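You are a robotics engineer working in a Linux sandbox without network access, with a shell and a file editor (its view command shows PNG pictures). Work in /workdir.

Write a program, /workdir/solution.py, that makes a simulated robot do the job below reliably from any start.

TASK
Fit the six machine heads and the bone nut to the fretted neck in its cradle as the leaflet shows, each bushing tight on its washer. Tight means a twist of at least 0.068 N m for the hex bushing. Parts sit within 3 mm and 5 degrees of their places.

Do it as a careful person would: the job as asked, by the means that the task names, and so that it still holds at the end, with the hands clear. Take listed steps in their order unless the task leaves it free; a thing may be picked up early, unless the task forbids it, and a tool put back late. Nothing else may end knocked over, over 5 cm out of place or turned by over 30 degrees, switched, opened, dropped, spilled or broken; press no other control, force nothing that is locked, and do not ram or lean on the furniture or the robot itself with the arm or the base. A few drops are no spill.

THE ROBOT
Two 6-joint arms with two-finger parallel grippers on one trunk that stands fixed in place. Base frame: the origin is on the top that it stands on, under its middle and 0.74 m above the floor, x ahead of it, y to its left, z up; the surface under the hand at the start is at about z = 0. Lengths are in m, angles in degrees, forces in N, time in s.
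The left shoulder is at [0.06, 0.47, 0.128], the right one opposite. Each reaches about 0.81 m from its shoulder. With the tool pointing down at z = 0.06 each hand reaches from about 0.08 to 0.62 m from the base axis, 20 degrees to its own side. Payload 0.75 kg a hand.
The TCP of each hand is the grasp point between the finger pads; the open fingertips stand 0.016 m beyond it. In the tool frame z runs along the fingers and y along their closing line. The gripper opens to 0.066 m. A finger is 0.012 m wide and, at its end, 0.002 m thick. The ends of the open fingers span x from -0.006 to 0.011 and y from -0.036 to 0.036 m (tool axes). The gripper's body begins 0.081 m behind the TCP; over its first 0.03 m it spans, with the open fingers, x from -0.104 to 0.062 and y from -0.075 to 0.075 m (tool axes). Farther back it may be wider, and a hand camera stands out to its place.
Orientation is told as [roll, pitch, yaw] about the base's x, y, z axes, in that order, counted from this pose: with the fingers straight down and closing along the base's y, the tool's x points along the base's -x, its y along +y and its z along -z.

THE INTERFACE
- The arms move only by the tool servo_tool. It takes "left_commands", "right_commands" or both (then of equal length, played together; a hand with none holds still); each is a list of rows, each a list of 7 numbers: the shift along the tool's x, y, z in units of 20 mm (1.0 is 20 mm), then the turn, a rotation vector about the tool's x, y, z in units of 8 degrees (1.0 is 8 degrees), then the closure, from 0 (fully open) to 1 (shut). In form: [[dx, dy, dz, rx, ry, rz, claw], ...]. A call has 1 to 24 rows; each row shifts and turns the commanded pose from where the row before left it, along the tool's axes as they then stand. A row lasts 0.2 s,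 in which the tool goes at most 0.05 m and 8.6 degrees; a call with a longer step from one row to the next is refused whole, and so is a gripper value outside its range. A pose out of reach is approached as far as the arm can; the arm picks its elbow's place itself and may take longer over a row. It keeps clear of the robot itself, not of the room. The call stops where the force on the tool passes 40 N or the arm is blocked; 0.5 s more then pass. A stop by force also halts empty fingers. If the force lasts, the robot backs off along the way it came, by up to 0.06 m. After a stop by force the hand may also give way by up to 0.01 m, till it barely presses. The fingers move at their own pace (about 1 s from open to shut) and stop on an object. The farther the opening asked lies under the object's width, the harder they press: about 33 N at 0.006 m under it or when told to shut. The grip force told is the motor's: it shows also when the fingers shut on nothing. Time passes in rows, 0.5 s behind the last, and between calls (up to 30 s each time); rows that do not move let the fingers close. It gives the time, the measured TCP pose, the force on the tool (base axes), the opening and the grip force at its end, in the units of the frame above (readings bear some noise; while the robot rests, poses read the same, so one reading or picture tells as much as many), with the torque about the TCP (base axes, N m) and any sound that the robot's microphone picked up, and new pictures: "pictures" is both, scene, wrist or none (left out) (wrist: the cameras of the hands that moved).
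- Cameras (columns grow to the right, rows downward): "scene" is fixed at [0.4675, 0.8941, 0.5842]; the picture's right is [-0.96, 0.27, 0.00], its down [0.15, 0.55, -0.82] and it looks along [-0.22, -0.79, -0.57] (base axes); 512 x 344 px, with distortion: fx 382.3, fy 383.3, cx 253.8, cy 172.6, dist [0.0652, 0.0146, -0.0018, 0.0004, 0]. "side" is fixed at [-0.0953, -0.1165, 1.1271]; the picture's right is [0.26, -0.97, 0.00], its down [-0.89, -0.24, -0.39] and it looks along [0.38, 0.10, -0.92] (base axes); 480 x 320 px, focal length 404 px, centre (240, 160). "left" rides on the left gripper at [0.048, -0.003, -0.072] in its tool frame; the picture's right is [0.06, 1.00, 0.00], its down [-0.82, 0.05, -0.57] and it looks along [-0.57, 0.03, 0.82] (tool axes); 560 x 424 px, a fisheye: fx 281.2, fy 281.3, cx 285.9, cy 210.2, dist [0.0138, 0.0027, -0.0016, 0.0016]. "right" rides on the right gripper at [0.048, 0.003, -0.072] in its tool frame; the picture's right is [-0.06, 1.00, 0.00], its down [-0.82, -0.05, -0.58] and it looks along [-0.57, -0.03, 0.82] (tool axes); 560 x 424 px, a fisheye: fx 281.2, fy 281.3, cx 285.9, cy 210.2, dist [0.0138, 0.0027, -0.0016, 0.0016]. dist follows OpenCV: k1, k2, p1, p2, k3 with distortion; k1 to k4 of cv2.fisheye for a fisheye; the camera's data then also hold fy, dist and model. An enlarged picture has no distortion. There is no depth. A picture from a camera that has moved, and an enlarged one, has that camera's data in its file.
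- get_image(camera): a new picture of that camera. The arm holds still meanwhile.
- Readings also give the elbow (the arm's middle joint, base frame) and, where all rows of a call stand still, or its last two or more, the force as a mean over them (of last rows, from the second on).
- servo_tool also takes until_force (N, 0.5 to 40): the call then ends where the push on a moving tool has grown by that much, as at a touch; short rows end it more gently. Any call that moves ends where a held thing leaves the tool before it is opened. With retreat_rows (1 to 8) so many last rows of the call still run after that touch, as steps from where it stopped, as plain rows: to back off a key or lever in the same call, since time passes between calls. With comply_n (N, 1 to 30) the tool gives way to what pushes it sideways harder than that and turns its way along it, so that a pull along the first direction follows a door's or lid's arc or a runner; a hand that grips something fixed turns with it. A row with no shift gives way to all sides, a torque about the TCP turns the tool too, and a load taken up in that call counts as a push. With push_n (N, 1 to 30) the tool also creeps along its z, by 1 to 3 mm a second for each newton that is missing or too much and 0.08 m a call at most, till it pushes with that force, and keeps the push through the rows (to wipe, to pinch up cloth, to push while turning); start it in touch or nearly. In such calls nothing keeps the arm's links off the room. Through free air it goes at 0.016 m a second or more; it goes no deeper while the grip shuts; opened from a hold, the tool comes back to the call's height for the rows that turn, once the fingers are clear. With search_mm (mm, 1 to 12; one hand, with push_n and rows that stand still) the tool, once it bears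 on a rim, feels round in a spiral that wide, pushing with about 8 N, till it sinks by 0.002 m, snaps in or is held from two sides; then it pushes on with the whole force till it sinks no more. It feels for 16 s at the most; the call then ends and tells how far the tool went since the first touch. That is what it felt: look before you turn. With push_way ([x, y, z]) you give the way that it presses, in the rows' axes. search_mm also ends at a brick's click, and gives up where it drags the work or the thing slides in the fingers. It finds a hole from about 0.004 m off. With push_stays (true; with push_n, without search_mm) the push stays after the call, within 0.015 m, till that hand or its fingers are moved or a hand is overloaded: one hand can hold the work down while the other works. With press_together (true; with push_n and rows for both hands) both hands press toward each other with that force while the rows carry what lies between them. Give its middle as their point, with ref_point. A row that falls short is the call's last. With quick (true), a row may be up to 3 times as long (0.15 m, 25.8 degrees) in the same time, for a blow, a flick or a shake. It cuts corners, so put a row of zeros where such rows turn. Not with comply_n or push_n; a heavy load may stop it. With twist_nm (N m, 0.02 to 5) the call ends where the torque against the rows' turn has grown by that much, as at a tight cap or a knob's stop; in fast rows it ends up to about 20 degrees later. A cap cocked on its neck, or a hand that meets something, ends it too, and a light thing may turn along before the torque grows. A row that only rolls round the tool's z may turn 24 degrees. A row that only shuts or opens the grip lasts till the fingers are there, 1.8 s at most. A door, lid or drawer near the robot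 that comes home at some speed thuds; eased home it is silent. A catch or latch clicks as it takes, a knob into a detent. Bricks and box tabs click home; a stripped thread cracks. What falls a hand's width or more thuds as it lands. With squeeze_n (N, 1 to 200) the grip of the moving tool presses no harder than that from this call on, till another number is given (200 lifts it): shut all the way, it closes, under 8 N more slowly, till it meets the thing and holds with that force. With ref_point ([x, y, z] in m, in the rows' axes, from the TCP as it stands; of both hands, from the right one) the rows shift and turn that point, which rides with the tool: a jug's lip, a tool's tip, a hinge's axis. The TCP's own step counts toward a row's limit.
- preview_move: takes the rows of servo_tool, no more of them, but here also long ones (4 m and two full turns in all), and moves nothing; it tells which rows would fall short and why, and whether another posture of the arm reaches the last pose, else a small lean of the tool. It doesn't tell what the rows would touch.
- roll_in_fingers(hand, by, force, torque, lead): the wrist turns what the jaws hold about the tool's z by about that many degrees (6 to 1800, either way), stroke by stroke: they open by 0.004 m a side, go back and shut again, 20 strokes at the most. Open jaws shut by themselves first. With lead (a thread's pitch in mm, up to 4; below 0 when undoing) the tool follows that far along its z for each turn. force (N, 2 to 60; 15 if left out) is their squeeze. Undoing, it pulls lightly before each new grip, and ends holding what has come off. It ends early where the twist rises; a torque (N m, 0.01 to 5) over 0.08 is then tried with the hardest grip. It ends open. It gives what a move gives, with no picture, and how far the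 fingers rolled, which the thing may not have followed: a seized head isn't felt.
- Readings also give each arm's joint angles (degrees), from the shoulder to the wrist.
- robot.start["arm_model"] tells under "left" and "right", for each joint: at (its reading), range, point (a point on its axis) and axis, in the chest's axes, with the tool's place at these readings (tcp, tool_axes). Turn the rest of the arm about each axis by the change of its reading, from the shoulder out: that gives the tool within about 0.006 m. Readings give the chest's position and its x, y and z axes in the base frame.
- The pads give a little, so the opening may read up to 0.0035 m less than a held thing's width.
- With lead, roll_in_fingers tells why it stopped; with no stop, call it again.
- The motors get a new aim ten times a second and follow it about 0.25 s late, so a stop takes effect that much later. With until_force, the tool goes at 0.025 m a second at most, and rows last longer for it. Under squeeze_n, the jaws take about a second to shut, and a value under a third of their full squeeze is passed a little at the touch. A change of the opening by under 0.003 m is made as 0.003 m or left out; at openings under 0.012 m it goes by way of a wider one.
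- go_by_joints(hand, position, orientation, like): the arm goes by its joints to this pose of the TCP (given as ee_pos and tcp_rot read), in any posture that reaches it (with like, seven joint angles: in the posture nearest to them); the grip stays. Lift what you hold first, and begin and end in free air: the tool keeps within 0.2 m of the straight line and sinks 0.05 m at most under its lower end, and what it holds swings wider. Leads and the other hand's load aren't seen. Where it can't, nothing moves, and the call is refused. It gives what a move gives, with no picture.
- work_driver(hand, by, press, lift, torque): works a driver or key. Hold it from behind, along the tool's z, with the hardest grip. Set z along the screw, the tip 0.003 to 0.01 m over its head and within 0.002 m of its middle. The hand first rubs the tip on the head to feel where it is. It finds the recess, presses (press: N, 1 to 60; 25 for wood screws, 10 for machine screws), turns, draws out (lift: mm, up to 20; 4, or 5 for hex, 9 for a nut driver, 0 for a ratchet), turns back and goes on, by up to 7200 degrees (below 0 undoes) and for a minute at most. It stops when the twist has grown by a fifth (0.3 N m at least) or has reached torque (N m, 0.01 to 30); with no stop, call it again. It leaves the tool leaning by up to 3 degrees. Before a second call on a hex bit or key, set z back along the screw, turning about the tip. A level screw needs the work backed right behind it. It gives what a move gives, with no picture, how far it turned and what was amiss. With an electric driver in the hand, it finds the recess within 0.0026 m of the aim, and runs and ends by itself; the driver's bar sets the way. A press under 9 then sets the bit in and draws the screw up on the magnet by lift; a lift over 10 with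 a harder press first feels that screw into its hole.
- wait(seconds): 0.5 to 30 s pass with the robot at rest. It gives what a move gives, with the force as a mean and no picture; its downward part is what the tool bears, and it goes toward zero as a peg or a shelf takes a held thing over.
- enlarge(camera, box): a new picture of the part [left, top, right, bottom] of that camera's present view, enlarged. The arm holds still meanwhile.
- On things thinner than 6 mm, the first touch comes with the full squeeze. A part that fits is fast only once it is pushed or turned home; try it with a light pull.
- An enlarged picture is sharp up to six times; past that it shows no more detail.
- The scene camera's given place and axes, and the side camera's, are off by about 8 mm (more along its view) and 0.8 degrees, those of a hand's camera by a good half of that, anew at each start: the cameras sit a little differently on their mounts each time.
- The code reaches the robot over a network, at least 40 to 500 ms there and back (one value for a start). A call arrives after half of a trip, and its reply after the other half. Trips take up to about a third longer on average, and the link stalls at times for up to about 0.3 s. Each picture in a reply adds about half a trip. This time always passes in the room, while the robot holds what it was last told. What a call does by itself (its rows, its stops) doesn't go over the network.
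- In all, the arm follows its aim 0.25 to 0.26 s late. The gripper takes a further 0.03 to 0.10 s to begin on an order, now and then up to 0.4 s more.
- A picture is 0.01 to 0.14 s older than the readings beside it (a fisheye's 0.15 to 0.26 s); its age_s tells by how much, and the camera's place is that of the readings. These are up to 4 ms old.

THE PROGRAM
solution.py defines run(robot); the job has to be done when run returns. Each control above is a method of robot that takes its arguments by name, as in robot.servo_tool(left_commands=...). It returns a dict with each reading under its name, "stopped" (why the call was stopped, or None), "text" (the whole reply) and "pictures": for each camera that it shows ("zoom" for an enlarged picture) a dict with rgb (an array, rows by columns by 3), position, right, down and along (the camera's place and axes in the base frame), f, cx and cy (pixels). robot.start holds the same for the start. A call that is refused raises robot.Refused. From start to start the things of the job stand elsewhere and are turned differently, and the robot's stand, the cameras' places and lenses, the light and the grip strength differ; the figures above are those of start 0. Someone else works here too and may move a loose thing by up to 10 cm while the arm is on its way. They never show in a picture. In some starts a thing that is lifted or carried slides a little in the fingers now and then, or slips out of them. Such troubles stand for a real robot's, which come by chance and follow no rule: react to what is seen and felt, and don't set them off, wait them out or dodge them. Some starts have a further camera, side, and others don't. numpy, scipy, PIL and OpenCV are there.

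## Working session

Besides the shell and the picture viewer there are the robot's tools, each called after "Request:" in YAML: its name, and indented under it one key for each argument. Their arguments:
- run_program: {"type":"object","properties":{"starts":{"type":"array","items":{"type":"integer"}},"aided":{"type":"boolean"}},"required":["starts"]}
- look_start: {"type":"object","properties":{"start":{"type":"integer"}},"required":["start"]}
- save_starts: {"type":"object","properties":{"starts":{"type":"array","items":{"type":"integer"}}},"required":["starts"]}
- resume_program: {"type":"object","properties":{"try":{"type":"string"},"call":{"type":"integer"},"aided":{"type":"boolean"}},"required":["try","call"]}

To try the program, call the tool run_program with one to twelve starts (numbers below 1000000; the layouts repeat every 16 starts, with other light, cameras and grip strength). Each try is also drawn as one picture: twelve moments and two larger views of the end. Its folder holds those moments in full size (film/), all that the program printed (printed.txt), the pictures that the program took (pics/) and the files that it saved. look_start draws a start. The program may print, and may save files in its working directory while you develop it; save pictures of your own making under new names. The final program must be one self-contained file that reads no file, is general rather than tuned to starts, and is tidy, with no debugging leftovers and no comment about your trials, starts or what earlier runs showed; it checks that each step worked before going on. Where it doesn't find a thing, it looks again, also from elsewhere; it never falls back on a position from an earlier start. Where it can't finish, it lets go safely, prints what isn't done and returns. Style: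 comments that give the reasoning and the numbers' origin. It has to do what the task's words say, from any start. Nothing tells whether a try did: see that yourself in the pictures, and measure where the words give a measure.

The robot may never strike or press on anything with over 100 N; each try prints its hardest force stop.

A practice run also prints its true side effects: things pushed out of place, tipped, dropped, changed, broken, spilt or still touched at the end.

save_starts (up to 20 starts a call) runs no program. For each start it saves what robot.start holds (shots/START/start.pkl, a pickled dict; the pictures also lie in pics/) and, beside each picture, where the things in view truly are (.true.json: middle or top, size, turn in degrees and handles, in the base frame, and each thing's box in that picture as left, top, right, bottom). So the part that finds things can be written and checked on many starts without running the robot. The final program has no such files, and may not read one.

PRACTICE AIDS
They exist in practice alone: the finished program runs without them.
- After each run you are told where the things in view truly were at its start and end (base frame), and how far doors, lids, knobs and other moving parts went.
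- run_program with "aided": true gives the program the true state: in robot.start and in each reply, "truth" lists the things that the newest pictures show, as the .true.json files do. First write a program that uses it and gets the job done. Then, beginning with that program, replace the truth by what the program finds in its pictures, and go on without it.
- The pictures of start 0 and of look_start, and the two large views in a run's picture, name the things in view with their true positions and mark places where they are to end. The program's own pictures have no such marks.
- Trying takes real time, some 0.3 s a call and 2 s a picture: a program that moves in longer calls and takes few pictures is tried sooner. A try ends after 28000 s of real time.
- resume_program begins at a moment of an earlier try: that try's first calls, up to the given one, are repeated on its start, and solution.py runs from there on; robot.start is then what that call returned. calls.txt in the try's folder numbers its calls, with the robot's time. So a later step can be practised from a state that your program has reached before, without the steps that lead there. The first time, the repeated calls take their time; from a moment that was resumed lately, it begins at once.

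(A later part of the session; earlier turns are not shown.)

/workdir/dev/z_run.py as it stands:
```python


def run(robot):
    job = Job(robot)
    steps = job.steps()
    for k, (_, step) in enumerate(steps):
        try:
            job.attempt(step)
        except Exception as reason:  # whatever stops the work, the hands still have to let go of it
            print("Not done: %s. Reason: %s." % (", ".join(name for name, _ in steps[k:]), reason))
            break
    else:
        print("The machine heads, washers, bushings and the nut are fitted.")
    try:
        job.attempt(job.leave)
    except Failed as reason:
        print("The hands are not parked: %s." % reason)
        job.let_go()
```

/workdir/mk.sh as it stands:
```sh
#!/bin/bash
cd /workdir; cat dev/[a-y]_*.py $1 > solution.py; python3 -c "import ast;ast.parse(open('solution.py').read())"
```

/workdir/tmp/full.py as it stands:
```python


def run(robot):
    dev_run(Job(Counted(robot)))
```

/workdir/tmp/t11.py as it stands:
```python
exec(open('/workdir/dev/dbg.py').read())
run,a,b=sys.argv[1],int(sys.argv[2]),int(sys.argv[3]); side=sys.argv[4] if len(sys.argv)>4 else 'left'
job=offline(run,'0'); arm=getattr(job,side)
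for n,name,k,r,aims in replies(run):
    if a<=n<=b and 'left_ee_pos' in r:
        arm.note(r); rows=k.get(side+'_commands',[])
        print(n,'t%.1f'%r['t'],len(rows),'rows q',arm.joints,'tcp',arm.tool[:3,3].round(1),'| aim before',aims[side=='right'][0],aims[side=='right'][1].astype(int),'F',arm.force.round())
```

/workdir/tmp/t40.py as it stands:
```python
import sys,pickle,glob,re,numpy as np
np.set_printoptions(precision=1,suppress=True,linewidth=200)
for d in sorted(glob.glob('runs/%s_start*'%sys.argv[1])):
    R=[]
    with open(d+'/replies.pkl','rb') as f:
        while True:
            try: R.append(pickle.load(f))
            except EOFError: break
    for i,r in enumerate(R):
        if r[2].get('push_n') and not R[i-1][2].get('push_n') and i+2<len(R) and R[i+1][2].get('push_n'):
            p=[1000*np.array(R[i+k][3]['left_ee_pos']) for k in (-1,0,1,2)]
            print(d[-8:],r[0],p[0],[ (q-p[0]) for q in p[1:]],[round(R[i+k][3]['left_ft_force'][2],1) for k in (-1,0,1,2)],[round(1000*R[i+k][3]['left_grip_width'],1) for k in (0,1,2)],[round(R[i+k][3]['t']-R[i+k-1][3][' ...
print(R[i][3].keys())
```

```bash
cd /workdir; grep -E "^\[(17[89]|18[0-9]|19[0-5]) " runs/036_start106/log.txt | cut -c1-330; python3 tmp/t11.py 036_start106 180 193 | cut -c1-260; python3 tmp/t40.py 036 | cut -c1-200 | head -30;  grep -E "^\[(18[1-9]|19[0-9]|2[0-2][0-9]) " runs/036_start103/log.txt | cut -c1-200
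```

```text
[178 360] spot steel [238.95 254.62   6.  ] washer 0.92 161 [241.71 252.7    1.76] 1.00 #87
[178 360] UPRIGHT [241.71 252.7    1.76]
[178 360] plan washer [241.71 252.7    1.76] cost 6.69 direct left grip 96
[180 368] see 0.82 378 moved [-0.9   0.44 -1.57] [-0.11 -0.27  0.94] #88
[187 380] descend [ 1.  -0.1  8.2] [ 1.1 -0.2  4.6] [-0.1  0.7  2.7] -> [-0.17  0.22 -0.1 ] 0.64
[190 385] gripped 12.70 21.90
[191 387] STOPPED servo_tool stopped in row 3 (left hand): the force on the tool passed its limit at 40 N (the readings are from after the stop); the commanded pose is now the measured one
[191 387] MISHAP the washer slipped from the fingers
[193 389] LOST washer [239.49 252.56   4.95] #89
[195 392] lookout #90
181 t370.8 3 rows q [-50.77  -0.5  133.     1.38  43.17 -21.02] tcp [244.6 251.7  27. ] | aim before [-50.89  -4.57 134.59   1.39  43.05 -20.58] [-1  1 -1 -1 -1 -1] F [-2.  4.  1.]
182 t372.5 3 rows q [-51.     0.51 132.64   1.81  43.27 -21.88] tcp [244.7 251.4  23.4] | aim before [-51.04   0.16 132.77   1.12  42.68 -21.34] [0 1 0 0 0 0] F [-1.  1.  1.]
183 t374.1 3 rows q [-51.1    0.83 132.73   1.86  43.31 -21.72] tcp [243.6 252.2  21.4] | aim before [-51.04   0.85 132.99   1.31  42.91 -21.24] [0 1 0 0 0 0] F [-1.  1.  1.]
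184 t375.8 3 rows q [-51.08   1.59 132.49   1.83  43.41 -21.69] tcp [243.5 252.2  18.5] | aim before [-51.15   1.25 132.99   1.31  42.91 -21.24] [0 1 0 0 0 0] F [-2.  2.  1.]
185 t377.4 3 rows q [-51.04   1.6  132.29   1.66  43.35 -21.52] tcp [244.4 250.8  19.3] | aim before [-51.15   1.88 132.74   1.31  42.91 -21.24] [0 1 0 0 0 0] F [-1.  1.  1.]
186 t378.6 1 rows q [-51.07   1.63 132.25   1.71  43.26 -21.58] tcp [244.7 250.5  19.3] | aim before [-51.15   1.88 132.62   1.31  42.91 -21.24] [0 1 0 0 0 0] F [0. 0. 2.]
187 t380.2 3 rows q [-51.08   1.66 132.37   1.69  43.42 -21.58] tcp [243.7 251.5  18.6] | aim before [-51.15   2.   132.62   1.31  42.91 -21.24] [0 1 0 0 0 0] F [0. 0. 3.]
188 t382.1 4 rows q [-51.1    2.08 132.42   1.67  42.73 -21.5 ] tcp [244.3 250.5  16.4] | aim before [-51.15   2.   132.76   1.31  42.91 -21.24] [0 1 0 0 0 0] F [-2.  2. 14.]
189 t384.1 4 rows q [-51.33   2.08 132.45   1.39  42.41 -21.53] tcp [243.5 248.6  16.3] | aim before [-51.1    2.08 132.42   1.67  42.73 -21.5 ] [0 0 0 0 0 0] F [-3.  1.  8.]
190 t385.3 1 rows q [-51.32   2.09 132.44   1.38  42.41 -21.51] tcp [243.6 248.6  16.3] | aim before [-51.33   2.08 132.45   1.39  42.41 -21.53] [0 0 0 0 0 0] F [-2. -0. 10.]
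191 t386.8 4 rows q [-51.23   1.37 132.13   1.6   43.83 -21.56] tcp [243.5 250.2  21. ] | aim before [-51.33   2.08 132.45   1.39  42.41 -21.53] [ 0 -1 -1  0  1  0] F [-4.  3. 13.]
192 t388.6 4 rows q [-51.    -1.66 130.71   1.26  48.42 -21.21] tcp [243.1 251.3  41.6] | aim before [-51.23   1.37 132.13   1.6   43.83 -21.56] [ 0 -1 -1  0  1  0] F [ 0. -0. -4.]
start103 121 [233.7 196.3  18.5] [array([ 0.7, -0.7, -2.3]), array([ 2.2, -0.3, -2.2]), array([ 2.2, -0.4, -2.2])] [1.2, 16.5, 8.3, 7.6] [22.9, 12.8, 12.8] [1.8, 1.9, 1.2]
start103 190 [318.4 366.7  19. ] [array([-0.4,  0. , -2.8]), array([ 1. , -0.7, -2.8]), array([ 1. , -0.6, -2.8])] [1.8, 13.9, 2.7, 2.3] [23.3, 12.8, 12.8] [1.9, 3.0, 1.2]
start103 210 [237.9 207.4  18.3] [array([ 1.2, -1.8, -1.6]), array([ 0.1, -0.6, -1.9]), array([ 0.1, -0.6, -1.8])] [0.8, 14.6, 2.2, 1.0] [22.9, 12.5, 12.5] [1.8, 3.0, 1.2]
start103 285 [235.7 198.5  18.6] [array([ 0.1,  0.1, -2. ]), array([-1.3, -1.4, -2.3]), array([-1.2, -1.5, -2.3])] [0.9, 11.8, 12.3, 10.3] [23.3, 12.8, 12.8] [1.8, 2.1, 1.2]
start103 359 [312.8 364.9  18.1] [array([ 1.2, -0.5, -2.1]), array([ 0.3, -0.2, -1.9]), array([ 0.1, -0.1, -1.9])] [2.1, 16.9, 1.3, -0.1] [23.1, 12.5, 12.5] [1.8, 3.0, 1.2]
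start103 427 [233.8 197.8  18.2] [array([-0.3,  0.6, -1.8]), array([-0.6, -1.3, -1.8]), array([-0.5, -1.3, -1.8])] [0.8, 15.0, 8.0, 8.6] [23.1, 12.8, 12.8] [1.8, 2.0, 1.2]
start106 120 [251.1 247.3  18.4] [array([ 0.5, -0.6, -2. ]), array([-0.2, -0.6, -2. ]), array([ 0.2, -0.9, -2.1])] [1.1, 15.0, 11.9, 11.4] [23.0, 12.9, 12.9] [1.8, 2.0, 1.2]
start106 188 [247.4 244.4  18.1] [array([ 0.6, -1.1, -2.2]), array([-0.3, -3. , -2.3]), array([-0.2, -3. , -2.3])] [2.6, 13.8, 8.1, 9.8] [22.4, 12.7, 12.7] [1.9, 2.0, 1.2]
start106 249 [195.2 256.2  18. ] [array([ 1.4, -1.8, -2. ]), array([ 0.4, -0.9, -2.2]), array([ 0.4, -1. , -2.2])] [2.7, 12.3, 8.6, 9.5] [23.3, 13.0, 13.0] [1.8, 2.1, 1.2]
start106 314 [247.3 243.1  18.5] [array([ 0.1, -0.1, -2.8]), array([ 0.1, -2.7, -2.7]), array([ 0.2, -2.8, -2.7])] [0.2, 14.9, 9.6, 9.6] [23.5, 13.0, 13.0] [1.9, 2.1, 1.2]
start106 381 [248.2 246.9  18.4] [array([ 0. ,  0.3, -2.1]), array([ 0.1, -2.5, -1.7]), array([ 0.2, -2.6, -1.7])] [1.0, 13.6, 9.8, 10.1] [22.7, 13.0, 13.0] [1.8, 2.0, 1.2]
start106 449 [246.3 244.2  18.4] [array([ 0.3, -0.6, -2.3]), array([-0.8, -2.6, -2.5]), array([-0.8, -2.7, -2.5])] [0.7, 13.7, 7.3, 8.0] [22.5, 13.0, 13.0] [1.8, 2.0, 1.2]
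start111 124 [103.4 183.   19.3] [array([ 0. , -0.6, -2.1]), array([-2.8, -2.1, -2.1]), array([-2.8, -2.2, -2.2])] [2.1, 17.1, 8.2, 10.1] [23.2, 12.8, 12.8] [1.7, 1.8, 1.0]
start111 195 [106.3 189.3  18.8] [array([ 0. ,  0.2, -2.1]), array([-0.5, -2.3, -1.8]), array([-0.4, -2.3, -1.8])] [-0.4, 17.4, 5.4, 7.3] [22.3, 12.8, 12.8] [1.7, 1.8, 1.1]
start111 261 [102.  186.7  18.8] [array([ 0.2, -1.7, -1.5]), array([ 0.1, -1.5, -1.6]), array([ 0.1, -1.7, -1.6])] [1.4, 18.2, 10.2, 9.3] [23.2, 12.8, 12.8] [1.7, 1.9, 1.0]
start111 328 [103.3 187.7  19.4] [array([ 0.5, -0.7, -2.5]), array([ 0.1, -1. , -2.5]), array([ 0.1, -1.2, -2.5])] [-0.3, 14.2, 10.9, 9.7] [22.3, 12.8, 12.8] [1.7, 1.8, 1.1]
start111 398 [106.8 187.2  18.4] [array([-0.2, -0.7, -1.3]), array([-0.6, -1.4, -1.4]), array([-0.6, -1.5, -1.4])] [2.0, 16.4, 8.2, 9.6] [22.9, 12.8, 12.8] [1.7, 1.8, 1.1]
start111 470 [102.3 187.5  19.1] [array([ 0.2, -0.6, -2.4]), array([ 0.4,  0.9, -2.4]), array([ 0.5,  0.8, -2.4])] [1.7, 17.6, 5.7, 6.3] [23.2, 12.8, 12.8] [1.6, 1.8, 1.2]
_start97 125 [242.3 202.3  19.7] [array([ 0.7, -0.6, -2.5]), array([ 1.4, -1.5, -2.5]), array([ 1.4, -1.5, -2.5])] [2.1, 12.6, 5.5, 5.1] [23.2, 12.9, 12.9] [1.5, 2.4, 0.8]
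_start97 199 [251.8 210.9  18.2] [array([ 0.6,  0.1, -0.8]), array([ 2.1, -0.5, -0.7]), array([ 2.3, -0.7, -0.8])] [1.9, 13.1, 11.9, 11.9] [22.3, 12.9, 12.9] [1.5, 1.6, 0.9]
_start97 275 [243.8 202.9  19. ] [array([ 0.7, -0.5, -1.4]), array([ 0.1, -1.5, -1.4]), array([ 0.2, -1.6, -1.3])] [1.8, 11.8, 4.7, 4.1] [23.7, 12.9, 12.9] [1.5, 2.4, 0.9]
_start97 355 [245.3 205.7  19.5] [array([ 0.8, -0.6, -2.2]), array([ 0.3, -0.6, -2.1]), array([ 0.4, -0.7, -2.1])] [2.5, 17.8, 8.5, 8.7] [23.0, 12.9, 12.9] [1.4, 1.7, 0.8]
_start97 428 [244.1 203.6  19.6] [array([ 0.6, -0.8, -1.9]), array([ 0.1, -1.6, -1.6]), array([ 0.2, -1.7, -1.6])] [0.7, 14.3, 6.1, 6.0] [23.9, 12.9, 12.9] [1.5, 1.6, 0.9]
_start97 506 [245.  201.1  18.6] [array([-0.1,  0.2, -1.4]), array([-0.6, -1.5, -1.4]), array([-0.5, -1.6, -1.4])] [1.3, 11.7, 7.9, 8.3] [23.0, 12.9, 12.9] [1.5, 1.7, 0.8]
dict_keys(['stopped', 't', 'left_ee_pos', 'left_tcp_rot', 'left_ft_force', 'left_ft_torque', 'left_grip_width', 'left_gripper_force', 'left_joint angles', 'left_elbow', 'right_ee_pos', 'right_tcp_rot'
[181 381] spot steel [316.49 372.47   6.  ] washer 0.92 167 [316.93 369.48   0.43] 1.00 #90
[181 381] UPRIGHT [316.93 369.48   0.43]
[181 381] plan washer [316.93 369.48   0.43] cost 6.75 direct left grip 68
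[183 390] see 0.80 366 moved [-0.57 -0.19 -0.86] [ 0.17 -1.18 -0.47] #91
[189 400] descend [ 1.5 -0.8  7.7] [ 1.  -0.6  6.2] [-1.6  0.6  1. ] -> [ 0.03 -0.01  0.69] 0.14
[192 406] gripped 12.80 32.90
[194 408] see 0.83 408 moved [-3.56  0.72  0.51] [-1.47 -2.3  29.55] #92
[194 408] in hand True [ 4.46  1.27 -2.86] [-0.57  2.38 29.53]
[199 418] descend [ 2.3 -1.8  7.9] [ 1.8 -0.8  4.3] [ 0.9 -0.   2.1] -> [0.43 0.94 0.76] 0.26
[201 421] plan washer [239.04 212.27   0.  ] cost 6.20 direct left grip 54
[203 425] see 0.76 363 moved [ 0.05  0.1  -0.67] [-0.99 -0.71  1.23] #93
[209 436] descend [-2.4  1.7  4.4] [ 2.6 -0.9  5.1] [-1.6  1.6  1.7] -> [ 0.62 -0.68  0.35] 0.78
[212 442] gripped 12.50 32.40
[214 444] see 0.91 358 moved [ 0.62 -2.3   1.46] [-1.95  5.02  0.02] #94
[214 444] in hand True [-1.09  0.12 -2.99] [-5.65  0.42  0.78]
[216 449] see 0.95 91 moved [-0.22  0.56  0.25] [-0.14 -0.21 -0.11] #95
[217 449] see 0.93 360 moved [-0.11 -0.03 -0.07] [ 0.03  0.01 -0.84] #96
[217 449] in hand True [-1.2   0.07 -2.92] [-5.67  0.49 -0.06]
[225 463] descend [-0.6  3.3  3. ] [ 0.5 -3.5  6.4] -> [-0.41 -0.04  2.03] 0.24
[228 467] sink 3.70 [ 0.1 -0.4  5.6  2.9] [-0.7  0.2  1.7  2. ] [ 1.6 -1.4  0.   2.5]
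[229 467] see 0.94 303 moved [-0.01 -0.01 -0.01] [ 0.02  0.12 -0.25] #97
[229 467] in hand True [-1.22  0.06 -2.91] [-5.72  0.62 -0.31]
[229 467] sunk 3.66 [ 1.57 -1.4   0.03] 0.13
```

```bash
cd /workdir
cat dev/sumry.py; python3 dev/sumry.py 032 | cut -c1-700
```

```text
import sys,glob,re
keys=('MISHAP','FAILED','LOST','STOPPED','SOUND','CHECKPOINT')
for d in sorted(glob.glob('/workdir/runs/%s*'%sys.argv[1]),key=lambda d:int(d.split('start')[1])):
    L=open(d+'/log.txt').read().split('\n')[:-1]
    print('==',d.split('/')[-1],'end',L[-1].split(']')[0],'sinks',sum(' sink ' in l for l in L),'takes',sum(' gripped ' in l for l in L))
    for l in L:
        if any(k in l for k in keys[:-1]) and 'torque grew' not in l: print('   ',l[:150])
== 032_start40 end [1133 1822 sinks 19 takes 22
    [88 174] MISHAP a machine head is no longer where it was
    [144 265] MISHAP a machine head is no longer where it was
    [547 790] MISHAP the fingers do not get to the bushing
    [555 817] MISHAP the fingers do not get to the bushing
    [563 845] MISHAP the fingers do not get to the bushing
    [571 873] MISHAP the fingers do not get to the bushing
    [583 907] STOPPED servo_tool stopped in row 12 (left hand): the held thing left the tool; the commanded pose is now the measured one
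    [583 907] MISHAP the bushing slipped from the fingers
    [585 909] LOST bushing [164.22 212.28  29.34] #173
== 032_start43 end [1188 1865 sinks 24 takes 22
    [81 161] MISHAP a machine head is no longer where it was
    [672 989] MISHAP a bushing has shifted in the fingers
== 032_start96 end [1146 1719 sinks 21 takes 23
    [146 242] MISHAP a machine head is no longer where it was
== 032_start97 end [1116 1638 sinks 20 takes 21
    [1113 1632] MISHAP there is no free way for the left hand
    [1114 1634] MISHAP there is no free way for the left hand
    [1115 1636] MISHAP there is no free way for the left hand
    [1116 1638] MISHAP there is no free way for the left hand
    [1116 1638] MISHAP there is no free way for the left hand
    [1116 1638] MISHAP there is no free way for the left hand
    [1116 1638] MISHAP there is no free way for the left hand
    [1116 1638] MISHAP there is no free way for the left hand
    [1116 1638] MISHAP there is no free way for the left hand
    [1116 1638] MISHAP there is no free way for the left hand
    [1116 1638] FAILED nut there is no free way for the left hand
    [1116 1638] MISHAP there is no free way for the left hand
    [1116 1638] MISHAP there is no free way for the left hand
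    [1116 1638] MISHAP there is no free way for the left hand
    [1116 1638] MISHAP there is no free way for the left hand
    [1116 1638] MISHAP there is no free way for the left hand
    [1116 1638] MISHAP there is no free way for the left hand
    [1116 1638] MISHAP there is no free way for the left hand
    [1116 1638] MISHAP there is no free way for the left hand
    [1116 1638] MISHAP there is no free way for the left hand
    [1116 1638] MISHAP there is no free way for the left hand
== 032_start101 end [6 4 sinks 0 takes 0
    [6 4] FAILED finding the parts the left camera does not show the fingers
== 032_start102 end [1236 2241 sinks 21 takes 27
    [75 174] MISHAP a machine head is no longer where it was
    [277 490] STOPPED servo_tool stopped in row 6 (right hand): the held thing left the tool; the commanded pose is now the measured one
    [277 490] MISHAP the neck slipped from the fingers
    [278 490] LOST neck [366.65  47.27  82.43] #99
    [282 500] MISHAP the neck has been moved
    [664 1138] STOPPED servo_tool stopped in row 1 (left hand): the held thing left the tool; the commanded pose is now the measured one
    [664 1138] MISHAP the bushing slipped from the fingers
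    [665 1138] LOST bushing [329.05 228.72 100.45] #180
    [807 1411] MISHAP a bushing has shifted in the fingers
== 032_start103 end [1156 2208 sinks 20 takes 24
== 032_start105 end [1206 1899 sinks 21 takes 25
    [103 184] MISHAP a machine head is no longer where it was
    [546 779] MISHAP a bushing has shifted in the fingers
    [779 1166] MISHAP a bushing has been moved
    [1154 1830] MISHAP a nut has shifted in the fingers
== 032_start106 end [1244 2154 sinks 11 takes 14
    [463 806] STOPPED servo_tool stopped in row 11 (left hand): the held thing left the tool; the commanded pose is now the measured one
    [463 806] MISHAP the washer slipped from the fingers
    [465 808] LOST washer [312.36 140.45  71.86] #143
    [549 955] MISHAP a washer is not in sight
    [636 1099] MISHAP a washer is not in sight
    [724 1254] MISHAP a washer is not in sight
    [812 1405] MISHAP a washer is not in sight
    [901 1551] MISHAP a washer is not in sight
    [986 1704] MISHAP a washer is not in sight
    [1070 1855] MISHAP a washer is not in sight
    [1158 2002] MISHAP a washer is not in sight
    [1244 2154] MISHAP a washer is not in sight
    [1244 2154] FAILED washer 6 a washer is not in sight
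== 032_start108 end [1210 1675 sinks 21 takes 24
    [1169 1621] MISHAP the fingers missed the nut
== 032_start109 end [1158 2096 sinks 19 takes 23
== 032_start111 end [1114 1796 sinks 12 takes 14
    [504 789] STOPPED servo_tool stopped in row 16 (left hand): the held thing left the tool; the commanded pose is now the measured one
    [504 789] MISHAP the washer slipped from the fingers
    [506 790] LOST washer [330.71 201.98  79.25] #149
    [579 914] MISHAP a washer is not in sight
    [649 1028] MISHAP a washer is not in sight
    [727 1159] MISHAP a washer is not in sight
    [803 1283] MISHAP a washer is not in sight
    [824 1314] MISHAP a washer is no longer where it was
    [899 1428] MISHAP a washer is not in sight
    [969 1554] MISHAP a washer is not in sight
    [1046 1680] MISHAP a washer is not in sight
    [1114 1796] MISHAP a washer is not in sight
    [1114 1796] FAILED washer 6 a washer is not in sight
```

```bash
cd /workdir; ./mk.sh tmp/full.py; grep -E "^\[(54[0-9]|55[0-9]|56[0-9]|57[0-9]|58[0-3]) " runs/032_start40/log.txt | cut -c1-200; python3 tmp/t11.py 032_start40 541 547 | cut -c1-200
```

```text
[540 762] ON POST washer 0.91 [-0.14  0.63 14.45] [ 1.28 -1.48 -3.28] #166
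[540 762] CHECKPOINT 13
[540 762] plan bushing [184.18 423.     5.37] cost 4.58 direct left grip 281
[543 784] see 0.98 116 moved [-0.42 -0.24 -0.49] [ 0.01  0.41 -0.45] #167
[547 790] descend [ 7.5 -5.1 47.3] [  9.3 -12.3  45.8] [ 12.6 -20.3  44.6] -> [ 12.5  -20.71  40.09] 9.93
[547 790] MISHAP the fingers do not get to the bushing
[548 791] plan bushing [183.75 422.75   4.88] cost 5.15 direct left grip 608
[551 812] see 0.96 194 moved [-0.27 -0.7  -0.54] [ 0.37 -0.11  0.35] #168
[555 817] descend [ 6.2 -3.8 54.1] [ 8.5 -9.7 52.3] [ 13.5 -22.8  50.9] -> [ 13.27 -21.46  46.8 ] 8.67
[555 817] MISHAP the fingers do not get to the bushing
[556 818] plan bushing [183.49 422.05   4.33] cost 7.08 direct left grip 281
[559 840] see 0.97 127 moved [0.18 0.71 0.6 ] [-0.32  0.06 -0.42] #169
[563 845] descend [ 7.  -4.8 45.9] [ 10.7 -15.2  46. ] [ 12.2 -20.5  43.9] -> [ 11.77 -19.22  40.16] 8.65
[563 845] MISHAP the fingers do not get to the bushing
[564 847] plan bushing [183.66 422.76   4.94] cost 7.65 direct left grip 608
[567 868] see 0.96 200 moved [-0.15 -0.73 -0.46] [ 0.35 -0.16  0.41] #170
[571 873] descend [ 5.5 -5.1 52.9] [  6.5 -12.3  50.8] [ 12.8 -20.2  49.9] -> [ 13.57 -22.    46.29] 9.24
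[571 873] MISHAP the fingers do not get to the bushing
[572 875] plan bushing [183.52 422.03   4.46] cost 8.12 via left grip 970
[574 894] see 0.96 282 moved [-0.26  1.14  0.62] [-0.07 -0.19  0.01] #171
[579 901] descend [-0.2  1.1  8.4] [0.4 0.4 4.9] [-0.8  0.4  2. ] -> [0.7  0.   0.19] 0.91
[580 902] gripped 12.70 32.60
[582 903] see 0.92 177 moved [ 0.12 -0.7   0.2 ] [ 2.92 -1.28 -6.2 ] #172
[582 903] in hand True [-0.45  0.55 -0.64] [ 5.63  1.33 -2.37]
[583 907] STOPPED servo_tool stopped in row 12 (left hand): the held thing left the tool; the commanded pose is now the measured one
[583 907] MISHAP the bushing slipped from the fingers
541 t783.1 24 rows q [-55.93 -27.3  134.75  18.02  94.25  27.87] tcp [190.9 403.9 157.9] | aim before [ -46.53    7.65  104.98   -2.97   65.44 -107.95] [-1  1  1  1 -1 -1] F [0. 0. 3.]
542 t784.4 4 rows q [-55.83 -15.88 146.6   18.78  72.77  20.14] tcp [190.3 404.4  63.7] | aim before [ -46.53    7.65  104.98   -2.97   65.44 -107.95] [-1  1  1  1 -1 -1] F [ 0. -1.  4.]
544 t785.6 5 rows q [-55.82 -15.89 146.66  18.79  72.72  20.13] tcp [190.2 404.6  63.5] | aim before [-55.98 -15.38 147.03  19.02  72.48  20.02] [-1  1 -1  1 -1 -1] F [ 0. -1.  2.]
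545 t786.9 3 rows q [-56.8  -13.82 145.42  18.71  72.64  19.8 ] tcp [192.  397.3  61.8] | aim before [-56.01 -15.19 146.2   18.77  72.23  19.81] [0 1 0 0 0 0] F [-1.  2.  0.]
546 t788.2 3 rows q [-57.37 -11.68 143.85  18.63  72.59  19.53] tcp [195.3 389.2  60.6] | aim before [-57.18 -13.19 144.55  18.58  72.47  19.9 ] [0 1 0 0 0 0] F [-1.  1.  0.]
547 t789.5 3 rows q [-57.49  -9.5  143.46  18.64  72.41  19.35] tcp [195.3 388.6  55.9] | aim before [-57.61 -11.19 142.84  18.58  72.47  19.9 ] [0 1 0 0 0 0] F [-0.  2.  0.]
```

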